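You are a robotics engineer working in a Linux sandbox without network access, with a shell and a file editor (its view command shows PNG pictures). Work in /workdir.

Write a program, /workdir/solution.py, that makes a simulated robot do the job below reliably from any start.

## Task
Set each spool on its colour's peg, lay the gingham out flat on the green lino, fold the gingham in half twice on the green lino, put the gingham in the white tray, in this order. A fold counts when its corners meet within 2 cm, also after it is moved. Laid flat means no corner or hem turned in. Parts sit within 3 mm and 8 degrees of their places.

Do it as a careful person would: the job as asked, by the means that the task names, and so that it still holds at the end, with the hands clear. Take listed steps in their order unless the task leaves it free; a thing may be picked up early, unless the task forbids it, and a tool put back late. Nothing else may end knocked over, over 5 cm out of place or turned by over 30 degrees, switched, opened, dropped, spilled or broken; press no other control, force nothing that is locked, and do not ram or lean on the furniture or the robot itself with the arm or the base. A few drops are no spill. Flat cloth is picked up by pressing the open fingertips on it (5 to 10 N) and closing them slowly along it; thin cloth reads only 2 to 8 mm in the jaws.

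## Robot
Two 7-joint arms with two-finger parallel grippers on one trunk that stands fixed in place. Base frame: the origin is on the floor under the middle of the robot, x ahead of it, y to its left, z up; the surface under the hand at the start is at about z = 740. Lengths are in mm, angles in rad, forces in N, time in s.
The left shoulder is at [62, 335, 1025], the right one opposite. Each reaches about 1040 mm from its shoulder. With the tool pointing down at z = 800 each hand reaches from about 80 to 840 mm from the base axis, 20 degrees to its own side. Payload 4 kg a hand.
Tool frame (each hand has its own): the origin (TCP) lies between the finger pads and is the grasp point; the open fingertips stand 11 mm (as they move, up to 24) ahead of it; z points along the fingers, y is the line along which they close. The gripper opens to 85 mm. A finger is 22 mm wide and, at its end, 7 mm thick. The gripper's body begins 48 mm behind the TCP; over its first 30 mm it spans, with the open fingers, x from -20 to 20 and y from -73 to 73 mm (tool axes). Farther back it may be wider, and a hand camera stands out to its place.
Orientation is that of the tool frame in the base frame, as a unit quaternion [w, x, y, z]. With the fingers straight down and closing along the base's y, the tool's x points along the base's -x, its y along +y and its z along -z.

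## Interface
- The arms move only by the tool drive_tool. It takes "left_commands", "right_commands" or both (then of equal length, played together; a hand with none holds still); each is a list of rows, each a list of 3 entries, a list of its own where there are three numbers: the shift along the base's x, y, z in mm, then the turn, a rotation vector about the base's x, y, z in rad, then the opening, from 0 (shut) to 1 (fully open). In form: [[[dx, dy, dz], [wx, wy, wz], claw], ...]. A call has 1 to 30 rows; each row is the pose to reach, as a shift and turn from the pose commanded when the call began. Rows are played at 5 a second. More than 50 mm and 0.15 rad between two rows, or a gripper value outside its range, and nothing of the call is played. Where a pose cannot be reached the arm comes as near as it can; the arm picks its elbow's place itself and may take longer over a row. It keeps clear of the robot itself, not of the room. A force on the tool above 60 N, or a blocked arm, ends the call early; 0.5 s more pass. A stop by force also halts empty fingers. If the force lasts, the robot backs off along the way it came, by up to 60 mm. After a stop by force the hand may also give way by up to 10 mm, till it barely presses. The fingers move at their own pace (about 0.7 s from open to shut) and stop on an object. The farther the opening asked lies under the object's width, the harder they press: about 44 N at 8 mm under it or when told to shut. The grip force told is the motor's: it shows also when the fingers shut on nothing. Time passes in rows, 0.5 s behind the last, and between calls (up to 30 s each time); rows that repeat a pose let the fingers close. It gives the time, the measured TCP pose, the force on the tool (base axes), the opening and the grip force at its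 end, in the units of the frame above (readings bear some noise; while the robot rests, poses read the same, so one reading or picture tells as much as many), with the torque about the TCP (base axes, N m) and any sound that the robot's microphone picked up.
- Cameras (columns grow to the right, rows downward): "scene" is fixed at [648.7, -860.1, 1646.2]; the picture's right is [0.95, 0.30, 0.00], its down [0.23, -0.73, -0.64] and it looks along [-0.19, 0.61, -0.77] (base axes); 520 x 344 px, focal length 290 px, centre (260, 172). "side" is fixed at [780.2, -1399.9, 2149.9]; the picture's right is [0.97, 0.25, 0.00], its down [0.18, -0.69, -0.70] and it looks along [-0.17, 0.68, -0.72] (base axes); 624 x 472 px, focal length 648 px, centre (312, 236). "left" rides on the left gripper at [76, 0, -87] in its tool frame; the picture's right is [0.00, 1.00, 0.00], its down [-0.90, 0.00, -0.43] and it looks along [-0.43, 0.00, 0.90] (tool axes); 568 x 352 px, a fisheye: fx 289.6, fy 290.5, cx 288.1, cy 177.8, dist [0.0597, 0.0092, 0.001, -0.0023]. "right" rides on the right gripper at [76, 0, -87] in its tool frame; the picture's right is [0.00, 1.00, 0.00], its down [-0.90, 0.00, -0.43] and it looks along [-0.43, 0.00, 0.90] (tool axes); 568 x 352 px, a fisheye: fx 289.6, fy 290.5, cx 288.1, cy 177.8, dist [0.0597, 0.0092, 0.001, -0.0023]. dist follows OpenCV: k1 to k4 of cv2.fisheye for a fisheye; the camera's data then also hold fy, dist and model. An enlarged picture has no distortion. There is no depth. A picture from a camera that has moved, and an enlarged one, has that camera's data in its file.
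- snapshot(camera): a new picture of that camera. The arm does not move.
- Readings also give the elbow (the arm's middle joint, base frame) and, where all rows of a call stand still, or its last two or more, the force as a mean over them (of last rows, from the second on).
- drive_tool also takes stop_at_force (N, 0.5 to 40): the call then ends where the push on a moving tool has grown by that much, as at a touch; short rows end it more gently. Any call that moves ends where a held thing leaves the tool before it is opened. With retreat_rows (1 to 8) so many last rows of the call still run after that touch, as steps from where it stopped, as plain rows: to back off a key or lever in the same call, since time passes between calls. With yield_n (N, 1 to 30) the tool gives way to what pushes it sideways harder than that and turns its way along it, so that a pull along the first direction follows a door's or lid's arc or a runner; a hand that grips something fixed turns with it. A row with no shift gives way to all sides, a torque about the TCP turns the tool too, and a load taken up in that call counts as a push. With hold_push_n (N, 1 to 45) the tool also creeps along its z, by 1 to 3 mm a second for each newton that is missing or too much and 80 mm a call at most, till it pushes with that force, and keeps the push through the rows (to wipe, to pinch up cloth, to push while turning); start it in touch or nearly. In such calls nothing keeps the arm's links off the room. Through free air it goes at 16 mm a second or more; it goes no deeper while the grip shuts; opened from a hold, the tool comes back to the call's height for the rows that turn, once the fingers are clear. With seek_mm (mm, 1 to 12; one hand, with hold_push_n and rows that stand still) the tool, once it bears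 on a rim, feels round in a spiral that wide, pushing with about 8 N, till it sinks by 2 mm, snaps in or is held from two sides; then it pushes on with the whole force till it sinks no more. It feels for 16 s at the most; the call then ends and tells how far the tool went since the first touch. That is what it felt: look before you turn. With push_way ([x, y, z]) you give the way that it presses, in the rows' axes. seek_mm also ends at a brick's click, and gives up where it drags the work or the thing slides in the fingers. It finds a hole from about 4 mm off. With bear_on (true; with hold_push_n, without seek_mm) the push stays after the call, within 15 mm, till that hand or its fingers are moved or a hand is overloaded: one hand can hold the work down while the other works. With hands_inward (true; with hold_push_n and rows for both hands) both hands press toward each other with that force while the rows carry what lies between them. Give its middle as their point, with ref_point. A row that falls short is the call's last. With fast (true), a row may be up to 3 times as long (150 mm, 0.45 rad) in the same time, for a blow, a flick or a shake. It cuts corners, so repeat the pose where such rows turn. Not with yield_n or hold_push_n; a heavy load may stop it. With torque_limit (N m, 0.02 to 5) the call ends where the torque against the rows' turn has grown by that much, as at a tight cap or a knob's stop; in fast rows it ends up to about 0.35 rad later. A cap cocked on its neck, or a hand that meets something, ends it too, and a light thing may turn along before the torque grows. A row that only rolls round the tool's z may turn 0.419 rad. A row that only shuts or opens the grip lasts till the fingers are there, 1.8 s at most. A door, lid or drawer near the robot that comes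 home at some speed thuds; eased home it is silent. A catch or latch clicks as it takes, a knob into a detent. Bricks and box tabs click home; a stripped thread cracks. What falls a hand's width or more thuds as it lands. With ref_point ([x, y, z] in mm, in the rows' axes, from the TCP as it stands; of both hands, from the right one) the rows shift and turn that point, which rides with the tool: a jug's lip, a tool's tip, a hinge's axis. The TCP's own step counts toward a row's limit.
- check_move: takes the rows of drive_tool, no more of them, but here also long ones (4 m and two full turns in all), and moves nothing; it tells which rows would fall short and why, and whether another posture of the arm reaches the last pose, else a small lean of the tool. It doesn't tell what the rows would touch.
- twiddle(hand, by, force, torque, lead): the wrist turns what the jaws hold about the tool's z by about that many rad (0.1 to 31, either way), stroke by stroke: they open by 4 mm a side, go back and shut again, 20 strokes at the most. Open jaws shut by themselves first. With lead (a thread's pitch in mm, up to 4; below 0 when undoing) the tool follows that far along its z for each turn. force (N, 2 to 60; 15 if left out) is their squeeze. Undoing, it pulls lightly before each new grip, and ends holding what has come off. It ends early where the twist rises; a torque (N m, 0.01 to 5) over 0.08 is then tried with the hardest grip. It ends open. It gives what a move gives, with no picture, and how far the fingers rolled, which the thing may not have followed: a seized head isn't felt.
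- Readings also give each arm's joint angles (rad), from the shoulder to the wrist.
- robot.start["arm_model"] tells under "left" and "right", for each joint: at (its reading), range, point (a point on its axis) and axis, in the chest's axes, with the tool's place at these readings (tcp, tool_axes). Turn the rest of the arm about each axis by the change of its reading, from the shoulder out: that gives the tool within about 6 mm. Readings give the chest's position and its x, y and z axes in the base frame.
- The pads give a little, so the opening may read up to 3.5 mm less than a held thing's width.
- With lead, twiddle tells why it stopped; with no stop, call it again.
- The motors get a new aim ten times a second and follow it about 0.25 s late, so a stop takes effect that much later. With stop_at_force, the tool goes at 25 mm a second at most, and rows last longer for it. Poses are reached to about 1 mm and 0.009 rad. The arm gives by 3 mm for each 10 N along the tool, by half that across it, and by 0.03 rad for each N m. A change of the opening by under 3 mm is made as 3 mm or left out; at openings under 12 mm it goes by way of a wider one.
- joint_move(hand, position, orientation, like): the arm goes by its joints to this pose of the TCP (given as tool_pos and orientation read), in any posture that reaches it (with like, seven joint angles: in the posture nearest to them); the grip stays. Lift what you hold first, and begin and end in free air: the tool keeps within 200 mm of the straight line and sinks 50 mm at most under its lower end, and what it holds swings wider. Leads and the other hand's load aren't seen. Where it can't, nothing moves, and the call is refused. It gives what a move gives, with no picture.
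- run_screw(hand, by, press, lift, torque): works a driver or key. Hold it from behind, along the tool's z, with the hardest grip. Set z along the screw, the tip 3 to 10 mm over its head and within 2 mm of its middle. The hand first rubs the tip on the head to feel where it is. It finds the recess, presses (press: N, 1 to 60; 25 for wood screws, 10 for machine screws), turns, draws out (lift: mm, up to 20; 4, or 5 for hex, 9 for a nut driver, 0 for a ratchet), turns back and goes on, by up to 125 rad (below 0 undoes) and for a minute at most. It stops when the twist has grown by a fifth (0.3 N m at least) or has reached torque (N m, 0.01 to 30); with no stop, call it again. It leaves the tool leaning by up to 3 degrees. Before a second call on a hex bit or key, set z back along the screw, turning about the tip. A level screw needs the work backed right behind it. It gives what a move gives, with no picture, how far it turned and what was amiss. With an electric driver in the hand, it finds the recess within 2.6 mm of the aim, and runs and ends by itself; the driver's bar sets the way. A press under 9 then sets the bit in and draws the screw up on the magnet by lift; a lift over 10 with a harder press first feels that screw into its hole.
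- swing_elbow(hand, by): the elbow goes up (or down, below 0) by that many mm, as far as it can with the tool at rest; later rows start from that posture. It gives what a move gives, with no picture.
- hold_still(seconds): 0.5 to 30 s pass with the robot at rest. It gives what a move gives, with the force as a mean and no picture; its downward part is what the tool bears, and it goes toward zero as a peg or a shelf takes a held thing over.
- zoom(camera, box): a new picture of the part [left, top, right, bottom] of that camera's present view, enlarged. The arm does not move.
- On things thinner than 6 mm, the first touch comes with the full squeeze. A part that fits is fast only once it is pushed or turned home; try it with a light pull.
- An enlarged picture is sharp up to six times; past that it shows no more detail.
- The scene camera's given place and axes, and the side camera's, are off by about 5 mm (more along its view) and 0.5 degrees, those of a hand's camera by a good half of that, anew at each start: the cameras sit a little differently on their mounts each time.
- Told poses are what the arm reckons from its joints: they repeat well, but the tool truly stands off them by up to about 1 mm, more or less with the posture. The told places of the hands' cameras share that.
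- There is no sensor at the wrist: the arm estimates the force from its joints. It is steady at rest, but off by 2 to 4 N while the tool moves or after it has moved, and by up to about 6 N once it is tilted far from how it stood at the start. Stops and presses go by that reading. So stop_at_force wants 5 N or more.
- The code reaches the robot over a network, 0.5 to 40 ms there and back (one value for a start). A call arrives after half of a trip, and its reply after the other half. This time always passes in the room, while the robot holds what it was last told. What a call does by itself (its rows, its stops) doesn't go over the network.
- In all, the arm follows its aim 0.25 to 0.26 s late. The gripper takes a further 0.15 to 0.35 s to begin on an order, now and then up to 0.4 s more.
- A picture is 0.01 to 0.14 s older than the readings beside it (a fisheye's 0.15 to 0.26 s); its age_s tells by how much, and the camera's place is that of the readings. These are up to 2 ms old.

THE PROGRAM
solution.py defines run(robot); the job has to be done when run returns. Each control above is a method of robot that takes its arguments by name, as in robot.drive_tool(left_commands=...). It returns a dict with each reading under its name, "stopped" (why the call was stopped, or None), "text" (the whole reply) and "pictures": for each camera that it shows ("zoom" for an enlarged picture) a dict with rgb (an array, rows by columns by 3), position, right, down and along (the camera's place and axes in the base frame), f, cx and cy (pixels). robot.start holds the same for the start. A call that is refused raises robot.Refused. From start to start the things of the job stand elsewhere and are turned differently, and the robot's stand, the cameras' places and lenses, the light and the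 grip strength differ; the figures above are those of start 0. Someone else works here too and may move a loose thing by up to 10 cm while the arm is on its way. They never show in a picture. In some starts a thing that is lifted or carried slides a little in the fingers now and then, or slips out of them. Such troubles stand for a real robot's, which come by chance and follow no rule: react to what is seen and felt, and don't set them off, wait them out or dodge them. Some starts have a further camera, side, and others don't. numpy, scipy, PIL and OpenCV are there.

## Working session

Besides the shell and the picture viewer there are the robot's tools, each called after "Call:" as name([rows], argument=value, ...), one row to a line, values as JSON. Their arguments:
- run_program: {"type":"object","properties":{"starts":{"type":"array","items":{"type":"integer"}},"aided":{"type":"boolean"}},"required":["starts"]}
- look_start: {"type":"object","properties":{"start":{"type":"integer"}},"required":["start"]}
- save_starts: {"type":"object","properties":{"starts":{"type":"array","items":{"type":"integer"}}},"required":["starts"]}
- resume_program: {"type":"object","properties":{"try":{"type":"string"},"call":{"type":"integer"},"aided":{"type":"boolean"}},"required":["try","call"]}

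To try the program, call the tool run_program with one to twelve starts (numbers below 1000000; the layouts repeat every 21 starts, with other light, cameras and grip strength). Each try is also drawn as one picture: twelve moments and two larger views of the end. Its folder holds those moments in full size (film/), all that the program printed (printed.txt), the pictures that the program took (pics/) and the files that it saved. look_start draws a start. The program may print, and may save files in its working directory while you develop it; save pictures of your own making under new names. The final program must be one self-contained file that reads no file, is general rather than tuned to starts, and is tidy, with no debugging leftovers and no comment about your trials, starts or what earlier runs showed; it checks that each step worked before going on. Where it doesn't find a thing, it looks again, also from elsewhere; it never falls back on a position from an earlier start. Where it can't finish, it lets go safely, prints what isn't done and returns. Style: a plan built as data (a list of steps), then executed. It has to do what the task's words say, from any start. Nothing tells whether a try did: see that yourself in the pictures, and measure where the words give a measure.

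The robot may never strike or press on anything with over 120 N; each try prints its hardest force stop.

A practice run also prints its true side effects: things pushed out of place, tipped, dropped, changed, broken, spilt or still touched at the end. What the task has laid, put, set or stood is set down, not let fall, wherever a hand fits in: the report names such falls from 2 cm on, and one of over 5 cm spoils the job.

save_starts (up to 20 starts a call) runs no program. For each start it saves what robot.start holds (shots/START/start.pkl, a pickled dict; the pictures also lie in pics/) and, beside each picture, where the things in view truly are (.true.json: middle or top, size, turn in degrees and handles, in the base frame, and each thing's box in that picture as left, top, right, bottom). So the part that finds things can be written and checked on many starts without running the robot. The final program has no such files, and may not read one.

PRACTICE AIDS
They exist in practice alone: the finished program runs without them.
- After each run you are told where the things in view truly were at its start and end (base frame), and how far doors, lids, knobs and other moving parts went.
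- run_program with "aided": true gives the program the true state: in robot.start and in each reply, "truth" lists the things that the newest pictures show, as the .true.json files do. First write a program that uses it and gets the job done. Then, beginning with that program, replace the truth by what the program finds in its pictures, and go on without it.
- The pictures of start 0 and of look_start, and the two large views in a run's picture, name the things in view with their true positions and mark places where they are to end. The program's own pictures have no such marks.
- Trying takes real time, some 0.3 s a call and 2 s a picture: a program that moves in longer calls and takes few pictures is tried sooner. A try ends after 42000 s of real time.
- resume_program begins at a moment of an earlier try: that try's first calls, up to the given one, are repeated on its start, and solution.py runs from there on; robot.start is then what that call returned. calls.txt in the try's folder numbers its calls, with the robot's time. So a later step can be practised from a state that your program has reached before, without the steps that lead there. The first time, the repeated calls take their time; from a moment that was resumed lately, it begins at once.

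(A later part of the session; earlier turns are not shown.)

Call:
run_program(starts=[148,149,150,151,152,153,154,155,156,157,158,159], aided=true)

```text
start 148: the program ran to its end; ended at 1401 s after 817 calls; force stops 0; side effects: none; picture: runs/227_start148/film.png
truly, at the start (base frame, mm): red linen spool middle [443.0, 257.0, 769.0], turned -90.0 degrees; green linen spool middle [572.0, 240.0, 769.0], turned -147.0 degrees; blue linen spool middle [291.0, 243.0, 769.0], turned -75.0 degrees; yellow linen spool middle [385.0, 226.0, 769.0], turned -132.0 degrees; black linen spool middle [503.0, 257.0, 769.0], turned -90.0 degrees; gingham middle [727.0, 241.0, 766.0], its own corners [[738.0, 214.0, 751.0], [773.0, 113.0, 759.0], [767.0, 150.0, 770.0], [643.0, 315.0, 742.0]], 17% lying open; green lino top [540.0, -35.0, 740.0], turned -90.0 degrees; fabric tray top [425.0, -282.0, 744.0], turned -101.0 degrees; thread stand middle [443.0, 345.0, 772.0], turned -90.0 degrees; thread board middle [443.0, 305.0, 744.0], turned -90.0 degrees; white tray middle [425.0, -282.0, 755.0], turned -101.0 degrees; yellow painting t-shirt middle [716.0, -360.0, 775.0], its own corners (two of the hem, then the upper outer ends) [[797.0, -365.0, 742.0], [721.0, -383.0, 741.0], [700.0, -262.0, 741.0], [777.0, -433.0, 743.0]], the middle of its top edge [624.0, -307.0, 742.0], 17% lying open
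truly, at the end (base frame, mm): red linen spool middle [323.0, 346.0, 787.0], turned -66.0 degrees; green linen spool middle [383.0, 346.0, 787.0], turned -131.0 degrees; blue linen spool middle [442.0, 346.0, 787.0], turned -69.0 degrees; yellow linen spool middle [503.0, 345.0, 787.0], turned -132.0 degrees; black linen spool middle [562.0, 346.0, 787.0], turned -68.0 degrees; gingham middle [413.0, -333.0, 750.0], its own corners [[514.0, -260.0, 751.0], [516.0, -264.0, 748.0], [516.0, -250.0, 747.0], [510.0, -282.0, 757.0]], 26% lying open; green lino top [540.0, -35.0, 740.0], turned -90.0 degrees; fabric tray top [418.0, -323.0, 744.0], turned -101.0 degrees; thread stand middle [443.0, 346.0, 772.0], turned -90.0 degrees; white tray middle [418.0, -323.0, 755.0], turned -101.0 degrees; thread board middle [443.0, 305.0, 744.0], turned -90.0 degrees; yellow painting t-shirt middle [716.0, -360.0, 775.0], its own corners (two of the hem, then the upper outer ends) [[797.0, -365.0, 742.0], [721.0, -383.0, 741.0], [700.0, -262.0, 741.0], [777.0, -433.0, 743.0]], the middle of its top edge [624.0, -307.0, 742.0], 17% lying open

start 149: the program ran to its end; ended at 549 s after 322 calls; force stops 0; side effects: none; picture: runs/227_start149/film.png
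truly, at the start (base frame, mm): red linen spool middle [493.0, 257.0, 769.0], turned -90.0 degrees; green linen spool middle [660.0, 212.0, 765.0], turned 92.0 degrees; blue linen spool middle [345.0, 234.0, 769.0], turned 107.0 degrees; yellow linen spool middle [433.0, 257.0, 769.0], turned -90.0 degrees; black linen spool middle [553.0, 257.0, 769.0], turned -90.0 degrees; gingham middle [795.0, 300.0, 761.0], its own corners [[812.0, 270.0, 744.0], [830.0, 175.0, 754.0], [834.0, 196.0, 776.0], [727.0, 405.0, 741.0]], 24% lying open; green lino top [590.0, -35.0, 740.0], turned -90.0 degrees; fabric tray top [474.0, -397.0, 744.0], turned -83.0 degrees; thread stand middle [493.0, 345.0, 772.0], turned -90.0 degrees; thread board middle [493.0, 305.0, 744.0], turned -90.0 degrees
truly, at the end (base frame, mm): red linen spool middle [372.0, 347.0, 787.0], turned -67.0 degrees; green linen spool middle [432.0, 347.0, 787.0], turned 137.0 degrees; blue linen spool middle [493.0, 347.0, 787.0], turned 122.0 degrees; yellow linen spool middle [553.0, 347.0, 787.0], turned -74.0 degrees; black linen spool middle [612.0, 347.0, 787.0], turned -67.0 degrees; gingham middle [476.0, -404.0, 749.0], its own corners [[562.0, -316.0, 750.0], [553.0, -301.0, 750.0], [546.0, -307.0, 746.0], [543.0, -308.0, 745.0]], 26% lying open; green lino top [590.0, -35.0, 740.0], turned -90.0 degrees; fabric tray top [474.0, -397.0, 744.0], turned -83.0 degrees; white tray middle [474.0, -397.0, 755.0], turned -83.0 degrees; thread stand middle [492.0, 347.0, 772.0], turned -90.0 degrees; thread board middle [493.0, 305.0, 744.0], turned -90.0 degrees; black collar middle [595.0, -615.0, 746.0], turned -90.0 degrees; wing nut middle [627.0, -570.0, 751.0], turned -10.0 degrees; red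 journal middle [665.0, -695.0, 801.0], turned -180.0 degrees; black collar middle [660.0, -615.0, 746.0], turned -90.0 degrees; wing nut middle [692.0, -570.0, 751.0], turned 7.0 degrees

start 150: the program ran to its end; ended at 1404 s after 779 calls; force stops 0; side effects: none; picture: runs/227_start150/film.png
truly, at the start (base frame, mm): red linen spool middle [467.0, 180.0, 769.0], turned -33.0 degrees; green linen spool middle [593.0, 149.0, 769.0], turned 59.0 degrees; blue linen spool middle [528.0, 172.0, 769.0], turned -179.0 degrees; yellow linen spool middle [383.0, 157.0, 769.0], turned -90.0 degrees; black linen spool middle [509.0, 128.0, 769.0], turned 93.0 degrees; gingham middle [745.0, 200.0, 761.0], its own corners [[762.0, 170.0, 744.0], [780.0, 75.0, 754.0], [784.0, 96.0, 776.0], [677.0, 305.0, 741.0]], 24% lying open; green lino top [540.0, -135.0, 740.0], turned -90.0 degrees; fabric tray top [403.0, -512.0, 744.0], turned -93.0 degrees; thread stand middle [443.0, 245.0, 772.0], turned -90.0 degrees; thread board middle [443.0, 205.0, 744.0], turned -90.0 degrees
truly, at the end (base frame, mm): red linen spool middle [323.0, 244.0, 787.0], turned 21.0 degrees; green linen spool middle [384.0, 244.0, 787.0], turned 66.0 degrees; blue linen spool middle [444.0, 245.0, 787.0], turned -90.0 degrees; yellow linen spool middle [504.0, 245.0, 787.0], turned -61.0 degrees; black linen spool middle [564.0, 245.0, 787.0], turned 122.0 degrees; gingham middle [406.0, -519.0, 750.0], its own corners [[498.0, -436.0, 749.0], [501.0, -447.0, 746.0], [500.0, -427.0, 746.0], [489.0, -474.0, 762.0]], 26% lying open; green lino top [540.0, -135.0, 740.0], turned -90.0 degrees; fabric tray top [403.0, -512.0, 744.0], turned -93.0 degrees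; yellow painting t-shirt middle [716.0, -460.0, 775.0], its own corners (two of the hem, then the upper outer ends) [[797.0, -464.0, 742.0], [721.0, -483.0, 741.0], [700.0, -361.0, 741.0], [777.0, -533.0, 743.0]], the middle of its top edge [625.0, -407.0, 742.0], 17% lying open; thread stand middle [444.0, 245.0, 772.0], turned -90.0 degrees; thread board middle [443.0, 205.0, 744.0], turned -90.0 degrees; white tray middle [403.0, -512.0, 755.0], turned -93.0 degrees; wing nut middle [577.0, -670.0, 751.0], turned -10.0 degrees

start 151: the program ran to its end; ended at 1401 s after 766 calls; force stops 0; side effects: none; picture: runs/227_start151/film.png
truly, at the start (base frame, mm): red linen spool middle [379.0, 232.0, 769.0], turned 12.0 degrees; green linen spool middle [465.0, 138.0, 754.0], turned -167.0 degrees; blue linen spool middle [530.0, 192.0, 769.0], turned -165.0 degrees; yellow linen spool middle [333.0, 207.0, 769.0], turned -90.0 degrees; black linen spool middle [240.0, 157.0, 764.0], turned 125.0 degrees; gingham middle [675.0, 193.0, 767.0], its own corners [[686.0, 162.0, 742.0], [698.0, 64.0, 761.0], [712.0, 88.0, 771.0], [596.0, 295.0, 743.0]], 16% lying open; green lino top [490.0, -85.0, 740.0], turned -90.0 degrees; fabric tray top [360.0, -432.0, 744.0], turned -98.0 degrees; thread stand middle [393.0, 295.0, 772.0], turned -90.0 degrees; thread board middle [393.0, 255.0, 744.0], turned -90.0 degrees
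truly, at the end (base frame, mm): red linen spool middle [271.0, 295.0, 787.0], turned 114.0 degrees; green linen spool middle [330.0, 296.0, 787.0], turned -112.0 degrees; blue linen spool middle [391.0, 296.0, 787.0], turned -158.0 degrees; yellow linen spool middle [451.0, 296.0, 787.0], turned -90.0 degrees; black linen spool middle [511.0, 296.0, 787.0], turned -157.0 degrees; gingham middle [376.0, -445.0, 750.0], its own corners [[489.0, -403.0, 745.0], [491.0, -403.0, 754.0], [489.0, -412.0, 750.0], [482.0, -389.0, 750.0]], 25% lying open; green lino top [490.0, -85.0, 740.0], turned -90.0 degrees; fabric tray top [360.0, -432.0, 744.0], turned -98.0 degrees; yellow painting t-shirt middle [666.0, -410.0, 775.0], its own corners (two of the hem, then the upper outer ends) [[747.0, -414.0, 742.0], [671.0, -433.0, 741.0], [650.0, -311.0, 741.0], [727.0, -483.0, 743.0]], the middle of its top edge [574.0, -357.0, 742.0], 17% lying open; wing nut middle [527.0, -620.0, 751.0], turned -10.0 degrees; wing nut middle [592.0, -620.0, 751.0], turned 7.0 degrees; white tray middle [360.0, -432.0, 755.0], turned -98.0 degrees; wing nut middle [657.0, -620.0, 751.0], turned -2.0 degrees; thread board middle [393.0, 255.0, 744.0], turned -90.0 degrees; red journal middle [565.0, -745.0, 801.0], turned -180.0 degrees; black collar middle [560.0, -665.0, 746.0], turned -90.0 degrees

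start 152: the program ran to its end; ended at 965 s after 521 calls; force stops 0; side effects: none; picture: runs/227_start152/film.png
truly, at the start (base frame, mm): red linen spool middle [406.0, 126.0, 769.0], turned -19.0 degrees; green linen spool middle [507.0, 123.0, 769.0], turned -77.0 degrees; blue linen spool middle [243.0, 76.0, 769.0], turned -35.0 degrees; yellow linen spool middle [333.0, 107.0, 769.0], turned -90.0 degrees; black linen spool middle [586.0, 40.0, 754.0], turned -175.0 degrees; gingham middle [695.0, 150.0, 761.0], its own corners [[712.0, 120.0, 744.0], [730.0, 25.0, 754.0], [734.0, 46.0, 776.0], [627.0, 255.0, 741.0]], 24% lying open; green lino top [490.0, -185.0, 740.0], turned -90.0 degrees; fabric tray top [417.0, -521.0, 744.0], turned -88.0 degrees; thread stand middle [393.0, 195.0, 772.0], turned -90.0 degrees; thread board middle [393.0, 155.0, 744.0], turned -90.0 degrees; yellow painting t-shirt middle [666.0, -510.0, 775.0], its own corners (two of the hem, then the upper outer ends) [[747.0, -514.0, 742.0], [671.0, -533.0, 741.0], [650.0, -411.0, 741.0], [727.0, -583.0, 743.0]], the middle of its top edge [575.0, -457.0, 742.0], 17% lying open; white tray middle [417.0, -521.0, 755.0], turned -88.0 degrees
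truly, at the end (base frame, mm): red linen spool middle [275.0, 195.0, 787.0], turned -4.0 degrees; green linen spool middle [336.0, 195.0, 787.0], turned 14.0 degrees; blue linen spool middle [396.0, 195.0, 787.0], turned 68.0 degrees; yellow linen spool middle [455.0, 195.0, 787.0], turned -80.0 degrees; black linen spool middle [516.0, 196.0, 787.0], turned 68.0 degrees; gingham middle [425.0, -526.0, 749.0], its own corners [[519.0, -472.0, 765.0], [518.0, -441.0, 749.0], [512.0, -438.0, 747.0], [508.0, -436.0, 745.0]], 26% lying open; green lino top [490.0, -185.0, 740.0], turned -90.0 degrees; fabric tray top [417.0, -521.0, 744.0], turned -88.0 degrees; white tray middle [417.0, -521.0, 755.0], turned -88.0 degrees; yellow painting t-shirt middle [666.0, -510.0, 775.0], its own corners (two of the hem, then the upper outer ends) [[747.0, -514.0, 742.0], [671.0, -533.0, 741.0], [650.0, -411.0, 741.0], [727.0, -583.0, 743.0]], the middle of its top edge [575.0, -457.0, 742.0], 17% lying open; wing nut middle [527.0, -720.0, 751.0], turned -10.0 degrees; thread stand middle [395.0, 195.0, 772.0], turned -90.0 degrees; black collar middle [495.0, -765.0, 746.0], turned -90.0 degrees; wing nut middle [592.0, -720.0, 751.0], turned 7.0 degrees

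start 153: the program ran to its end; ended at 1403 s after 833 calls; force stops 0; side effects: none; picture: runs/227_start153/film.png
truly, at the start (base frame, mm): red linen spool middle [443.0, 207.0, 769.0], turned -90.0 degrees; green linen spool middle [596.0, 129.0, 754.0], turned 179.0 degrees; blue linen spool middle [323.0, 207.0, 769.0], turned -90.0 degrees; yellow linen spool middle [374.0, 236.0, 769.0], turned 98.0 degrees; black linen spool middle [503.0, 207.0, 769.0], turned -90.0 degrees; gingham middle [729.0, 203.0, 760.0], its own corners [[753.0, 173.0, 741.0], [737.0, 76.0, 755.0], [762.0, 111.0, 757.0], [608.0, 318.0, 742.0]], 27% lying open; green lino top [540.0, -85.0, 740.0], turned -90.0 degrees; fabric tray top [441.0, -406.0, 744.0], turned -84.0 degrees; thread stand middle [443.0, 295.0, 772.0], turned -90.0 degrees; thread board middle [443.0, 255.0, 744.0], turned -90.0 degrees; white tray middle [441.0, -406.0, 755.0], turned -84.0 degrees
truly, at the end (base frame, mm): red linen spool middle [326.0, 296.0, 787.0], turned -68.0 degrees; green linen spool middle [386.0, 296.0, 787.0], turned -23.0 degrees; blue linen spool middle [446.0, 297.0, 787.0], turned -90.0 degrees; yellow linen spool middle [506.0, 297.0, 787.0], turned -172.0 degrees; black linen spool middle [566.0, 297.0, 787.0], turned -61.0 degrees; gingham middle [442.0, -418.0, 749.0], its own corners [[520.0, -340.0, 754.0], [508.0, -346.0, 752.0], [515.0, -309.0, 751.0], [510.0, -300.0, 746.0]], 26% lying open; green lino top [540.0, -85.0, 740.0], turned -90.0 degrees; fabric tray top [441.0, -406.0, 744.0], turned -84.0 degrees; thread board middle [443.0, 255.0, 744.0], turned -90.0 degrees; thread stand middle [446.0, 296.0, 772.0], turned -90.0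 degrees; white tray middle [441.0, -406.0, 755.0], turned -84.0 degrees; yellow painting t-shirt middle [716.0, -410.0, 775.0], its own corners (two of the hem, then the upper outer ends) [[797.0, -414.0, 742.0], [721.0, -433.0, 741.0], [700.0, -311.0, 741.0], [777.0, -483.0, 743.0]], the middle of its top edge [624.0, -357.0, 742.0], 17% lying open

start 154: the program ran to its end; ended at 1401 s after 875 calls; force stops 0; side effects: none; picture: runs/227_start154/film.png
truly, at the start (base frame, mm): red linen spool middle [436.0, 149.0, 769.0], turned -4.0 degrees; green linen spool middle [572.0, 90.0, 754.0], turned 7.0 degrees; blue linen spool middle [299.0, 155.0, 769.0], turned -113.0 degrees; yellow linen spool middle [358.0, 141.0, 769.0], turned 163.0 degrees; black linen spool middle [503.0, 157.0, 769.0], turned -90.0 degrees; gingham middle [727.0, 223.0, 763.0], its own corners [[744.0, 183.0, 750.0], [766.0, 83.0, 760.0], [809.0, 230.0, 760.0], [624.0, 319.0, 741.0]], 20% lying open; green lino top [540.0, -135.0, 740.0], turned -90.0 degrees; fabric tray top [437.0, -394.0, 744.0], turned -93.0 degrees; thread stand middle [443.0, 245.0, 772.0], turned -90.0 degrees; thread board middle [443.0, 205.0, 744.0], turned -90.0 degrees; white tray middle [437.0, -394.0, 755.0], turned -93.0 degrees; yellow painting t-shirt middle [716.0, -460.0, 775.0], its own corners (two of the hem, then the upper outer ends) [[797.0, -464.0, 742.0], [721.0, -483.0, 741.0], [700.0, -361.0, 741.0], [777.0, -533.0, 743.0]], the middle of its top edge [625.0, -407.0, 742.0], 17% lying open
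truly, at the end (base frame, mm): red linen spool middle [322.0, 245.0, 787.0], turned 12.0 degrees; green linen spool middle [381.0, 245.0, 787.0], turned -157.0 degrees; blue linen spool middle [441.0, 246.0, 787.0], turned -67.0 degrees; yellow linen spool middle [501.0, 245.0, 787.0], turned -165.0 degrees; black linen spool middle [560.0, 246.0, 787.0], turned -68.0 degrees; gingham middle [436.0, -432.0, 748.0], its own corners [[520.0, -330.0, 746.0], [527.0, -357.0, 751.0], [538.0, -383.0, 752.0], [518.0, -330.0, 745.0]], 28% lying open; green lino top [540.0, -135.0, 740.0], turned -90.0 degrees; fabric tray top [435.0, -438.0, 744.0], turned -93.0 degrees; white tray middle [435.0, -438.0, 755.0], turned -93.0 degrees; thread stand middle [441.0, 245.0, 772.0], turned -90.0 degrees; wing nut middle [577.0, -670.0, 751.0], turned -10.0 degrees; black collar middle [545.0, -715.0, 746.0], turned -90.0 degrees; thread board middle [443.0, 205.0, 744.0], turned -90.0 degrees; yellow painting t-shirt middle [716.0, -460.0, 775.0], its own corners (two of the hem, then the upper outer ends) [[797.0, -464.0, 742.0], [721.0, -483.0, 741.0], [700.0, -361.0, 741.0], [777.0, -533.0, 743.0]], the middle of its top edge [625.0, -407.0, 742.0], 17% lying open; wing nut middle [642.0, -670.0, 751.0], turned 7.0 degrees

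start 155: the program ran to its end; ended at 602 s after 348 calls; force stops 0; side effects: none; picture: runs/227_start155/film.png
truly, at the start (base frame, mm): red linen spool middle [493.0, 207.0, 769.0], turned -90.0 degrees; green linen spool middle [641.0, 231.0, 769.0], turned -14.0 degrees; blue linen spool middle [373.0, 207.0, 769.0], turned -90.0 degrees; yellow linen spool middle [433.0, 207.0, 769.0], turned -90.0 degrees; black linen spool middle [553.0, 207.0, 769.0], turned -90.0 degrees; gingham middle [778.0, 235.0, 759.0], its own corners [[781.0, 200.0, 742.0], [794.0, 108.0, 756.0], [798.0, 100.0, 763.0], [672.0, 289.0, 741.0]], 27% lying open; green lino top [590.0, -85.0, 740.0], turned -90.0 degrees; fabric tray top [476.0, -430.0, 744.0], turned -73.0 degrees; thread stand middle [493.0, 295.0, 772.0], turned -90.0 degrees; thread board middle [493.0, 255.0, 744.0], turned -90.0 degrees
truly, at the end (base frame, mm): red linen spool middle [368.0, 295.0, 787.0], turned -66.0 degrees; green linen spool middle [427.0, 294.0, 787.0], turned 21.0 degrees; blue linen spool middle [488.0, 294.0, 787.0], turned -67.0 degrees; yellow linen spool middle [548.0, 294.0, 787.0], turned -66.0 degrees; black linen spool middle [607.0, 294.0, 787.0], turned -68.0 degrees; gingham middle [482.0, -431.0, 749.0], its own corners [[543.0, -327.0, 746.0], [549.0, -320.0, 747.0], [566.0, -344.0, 750.0], [539.0, -327.0, 745.0]], 27% lying open; green lino top [590.0, -85.0, 740.0], turned -90.0 degrees; fabric tray top [476.0, -430.0, 744.0], turned -73.0 degrees; white tray middle [476.0, -430.0, 755.0], turned -73.0 degrees; thread stand middle [488.0, 294.0, 772.0], turned -90.0 degrees; thread board middle [493.0, 255.0, 744.0], turned -90.0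 degrees; wing nut middle [627.0, -620.0, 751.0], turned -10.0 degrees; black collar middle [595.0, -665.0, 746.0], turned -90.0 degrees

start 156: the program ran to its end; ended at 627 s after 355 calls; force stops 0; side effects: none; picture: runs/227_start156/film.png
truly, at the start (base frame, mm): red linen spool middle [447.0, 190.0, 769.0], turned 72.0 degrees; green linen spool middle [593.0, 197.0, 769.0], turned 20.0 degrees; blue linen spool middle [356.0, 139.0, 754.0], turned 2.0 degrees; yellow linen spool middle [374.0, 224.0, 769.0], turned -147.0 degrees; black linen spool middle [513.0, 202.0, 769.0], turned -173.0 degrees; gingham middle [730.0, 224.0, 760.0], its own corners [[737.0, 207.0, 741.0], [744.0, 97.0, 750.0], [775.0, 126.0, 746.0], [611.0, 340.0, 741.0]], 28% lying open; green lino top [540.0, -85.0, 740.0], turned -90.0 degrees; fabric tray top [415.0, -396.0, 744.0], turned -81.0 degrees; thread stand middle [443.0, 295.0, 772.0], turned -90.0 degrees; thread board middle [443.0, 255.0, 744.0], turned -90.0 degrees; white tray middle [415.0, -396.0, 755.0], turned -81.0 degrees
truly, at the end (base frame, mm): red linen spool middle [324.0, 295.0, 787.0], turned 87.0 degrees; green linen spool middle [383.0, 295.0, 787.0], turned 8.0 degrees; blue linen spool middle [444.0, 295.0, 787.0], turned 67.0 degrees; yellow linen spool middle [504.0, 295.0, 787.0], turned -68.0 degrees; black linen spool middle [565.0, 295.0, 787.0], turned -157.0 degrees; gingham middle [427.0, -432.0, 749.0], its own corners [[508.0, -341.0, 747.0], [512.0, -341.0, 748.0], [516.0, -353.0, 749.0], [498.0, -336.0, 745.0]], 25% lying open; green lino top [540.0, -85.0, 740.0], turned -90.0 degrees; fabric tray top [420.0, -421.0, 744.0], turned -81.0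 degrees; white tray middle [420.0, -421.0, 755.0], turned -81.0 degrees; thread stand middle [444.0, 295.0, 772.0], turned -90.0 degrees; wing nut middle [577.0, -620.0, 751.0], turned -10.0 degrees; thread board middle [443.0, 255.0, 744.0], turned -90.0 degrees; black collar middle [545.0, -665.0, 746.0], turned -90.0 degrees; wing nut middle [642.0, -620.0, 751.0], turned 7.0 degrees; black collar middle [610.0, -665.0, 746.0], turned -90.0 degrees; red journal middle [615.0, -745.0, 801.0], turned -180.0 degrees

start 157: the program ran to its end; ended at 1401 s after 725 calls; force stops 0; side effects: cover fabric is still touched; picture: runs/227_start157/film.png
truly, at the start (base frame, mm): red linen spool middle [477.0, 268.0, 769.0], turned 51.0 degrees; green linen spool middle [578.0, 189.0, 754.0], turned 9.0 degrees; blue linen spool middle [296.0, 190.0, 754.0], turned 176.0 degrees; yellow linen spool middle [313.0, 276.0, 769.0], turned -134.0 degrees; black linen spool middle [377.0, 278.0, 769.0], turned -43.0 degrees; gingham middle [722.0, 283.0, 765.0], its own corners [[723.0, 250.0, 741.0], [759.0, 156.0, 760.0], [760.0, 192.0, 775.0], [651.0, 353.0, 741.0]], 16% lying open; green lino top [540.0, -35.0, 740.0], turned -90.0 degrees; fabric tray top [446.0, -301.0, 744.0], turned -107.0 degrees; thread stand middle [443.0, 345.0, 772.0], turned -90.0 degrees; thread board middle [443.0, 305.0, 744.0], turned -90.0 degrees; white tray middle [446.0, -301.0, 755.0], turned -107.0 degrees
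truly, at the end (base frame, mm): red linen spool middle [324.0, 345.0, 787.0], turned 125.0 degrees; green linen spool middle [383.0, 345.0, 787.0], turned -88.0 degrees; blue linen spool middle [443.0, 344.0, 787.0], turned -68.0 degrees; yellow linen spool middle [504.0, 345.0, 787.0], turned -43.0 degrees; black linen spool middle [563.0, 345.0, 787.0], turned -13.0 degrees; gingham middle [522.0, 30.0, 742.0], its own corners [[346.0, -157.0, 741.0], [336.0, 196.0, 741.0], [695.0, 217.0, 741.0], [713.0, -127.0, 749.0]], 98% lying open; green lino top [540.0, -35.0, 740.0], turned -90.0 degrees; fabric tray top [433.0, -344.0, 744.0], turned -107.0 degrees; yellow painting t-shirt middle [716.0, -360.0, 775.0], its own corners (two of the hem, then the upper outer ends) [[797.0, -365.0, 742.0], [721.0, -383.0, 741.0], [700.0, -262.0, 741.0], [777.0, -433.0, 743.0]], the middle of its top edge [624.0, -307.0, 742.0], 17% lying open; thread board middle [443.0, 305.0, 744.0], turned -90.0 degrees; binding leaflet middle [932.0, 200.0, 873.0], turned -90.0 degrees; thread stand middle [443.0, 345.0, 772.0], turned -90.0 degrees; mailer leaflet middle [932.0, -270.0, 873.0], turned -90.0 degrees; white tray middle [433.0, -344.0, 755.0], turned -107.0 degrees; wing nut middle [707.0, -570.0, 751.0], turned -2.0 degrees; wing nut middle [642.0, -570.0, 751.0], turned 7.0 degrees

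start 158: the program ran to its end; ended at 1401 s after 742 calls; force stops 0; side effects: none; picture: runs/227_start158/film.png
truly, at the start (base frame, mm): red linen spool middle [606.0, 44.0, 754.0], turned -8.0 degrees; green linen spool middle [674.0, 112.0, 754.0], turned 95.0 degrees; blue linen spool middle [458.0, 44.0, 754.0], turned 175.0 degrees; yellow linen spool middle [457.0, 124.0, 769.0], turned 63.0 degrees; black linen spool middle [524.0, 113.0, 769.0], turned 28.0 degrees; gingham middle [795.0, 150.0, 760.0], its own corners [[812.0, 119.0, 744.0], [830.0, 25.0, 754.0], [834.0, 46.0, 776.0], [727.0, 255.0, 741.0]], 24% lying open; green lino top [590.0, -185.0, 740.0], turned -90.0 degrees; fabric tray top [445.0, -460.0, 744.0], turned -92.0 degrees; thread stand middle [493.0, 195.0, 772.0], turned -90.0 degrees; thread board middle [493.0, 155.0, 744.0], turned -90.0 degrees; white tray middle [445.0, -460.0, 755.0], turned -92.0 degrees
truly, at the end (base frame, mm): red linen spool middle [375.0, 197.0, 787.0], turned 69.0 degrees; green linen spool middle [434.0, 198.0, 787.0], turned -23.0 degrees; blue linen spool middle [495.0, 199.0, 787.0], turned -67.0 degrees; yellow linen spool middle [555.0, 200.0, 787.0], turned 95.0 degrees; black linen spool middle [614.0, 201.0, 787.0], turned 115.0 degrees; gingham middle [585.0, -130.0, 743.0], its own corners [[455.0, 78.0, 749.0], [622.0, 1.0, 742.0], [715.0, -332.0, 768.0], [425.0, -246.0, 749.0]], 81% lying open; green lino top [590.0, -185.0, 740.0], turned -90.0 degrees; fabric tray top [445.0, -499.0, 744.0], turned -91.0 degrees; yellow painting t-shirt middle [766.0, -510.0, 775.0], its own corners (two of the hem, then the upper outer ends) [[847.0, -515.0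, 742.0], [771.0, -533.0, 741.0], [750.0, -412.0, 741.0], [827.0, -583.0, 743.0]], the middle of its top edge [674.0, -457.0, 742.0], 17% lying open; thread board middle [494.0, 159.0, 744.0], turned -88.0 degrees; thread stand middle [495.0, 198.0, 772.0], turned -89.0 degrees; binding leaflet middle [982.0, 50.0, 873.0], turned -90.0 degrees; white tray middle [445.0, -499.0, 755.0], turned -91.0 degrees; mailer leaflet middle [982.0, -420.0, 873.0], turned -90.0 degrees; wing nut middle [692.0, -720.0, 751.0], turned 7.0 degrees; wing nut middle [627.0, -720.0, 751.0], turned -10.0 degrees

start 159: the program ran to its end; ended at 598 s after 355 calls; force stops 0; side effects: none; picture: runs/227_start159/film.png
truly, at the start (base frame, mm): red linen spool middle [289.0, 272.0, 769.0], turned -164.0 degrees; green linen spool middle [583.0, 262.0, 769.0], turned 124.0 degrees; blue linen spool middle [392.0, 263.0, 769.0], turned 9.0 degrees; yellow linen spool middle [326.0, 187.0, 754.0], turned 172.0 degrees; black linen spool middle [503.0, 257.0, 769.0], turned -90.0 degrees; gingham middle [745.0, 300.0, 761.0], its own corners [[762.0, 270.0, 744.0], [780.0, 175.0, 754.0], [784.0, 196.0, 776.0], [677.0, 405.0, 741.0]], 24% lying open; green lino top [540.0, -35.0, 740.0], turned -90.0 degrees; fabric tray top [441.0, -362.0, 744.0], turned -72.0 degrees; thread stand middle [443.0, 345.0, 772.0], turned -90.0 degrees; thread board middle [443.0, 305.0, 744.0], turned -90.0 degrees; white tray middle [441.0, -362.0, 755.0], turned -72.0 degrees
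truly, at the end (base frame, mm): red linen spool middle [322.0, 346.0, 787.0], turned -67.0 degrees; green linen spool middle [382.0, 346.0, 787.0], turned 140.0 degrees; blue linen spool middle [442.0, 346.0, 787.0], turned 36.0 degrees; yellow linen spool middle [501.0, 346.0, 787.0], turned -68.0 degrees; black linen spool middle [561.0, 346.0, 787.0], turned -69.0 degrees; gingham middle [453.0, -382.0, 748.0], its own corners [[519.0, -285.0, 761.0], [508.0, -271.0, 751.0], [509.0, -270.0, 746.0], [504.0, -269.0, 745.0]], 26% lying open; green lino top [540.0, -35.0, 740.0], turned -90.0 degrees; fabric tray top [448.0, -384.0, 744.0], turned -72.0 degrees; white tray middle [448.0, -384.0, 755.0], turned -72.0 degrees; thread stand middle [442.0, 346.0, 772.0], turned -90.0 degrees; thread board middle [443.0, 305.0, 744.0], turned -90.0 degrees; wing nut middle [577.0, -570.0, 751.0], turned -10.0 degrees; black collar middle [545.0, -615.0, 746.0], turned -90.0 degrees; red journal middle [615.0, -695.0, 801.0], turned -180.0 degrees; black collar middle [610.0, -615.0, 746.0], turned -90.0 degrees; wing nut middle [642.0, -570.0, 751.0], turned 7.0 degrees
```

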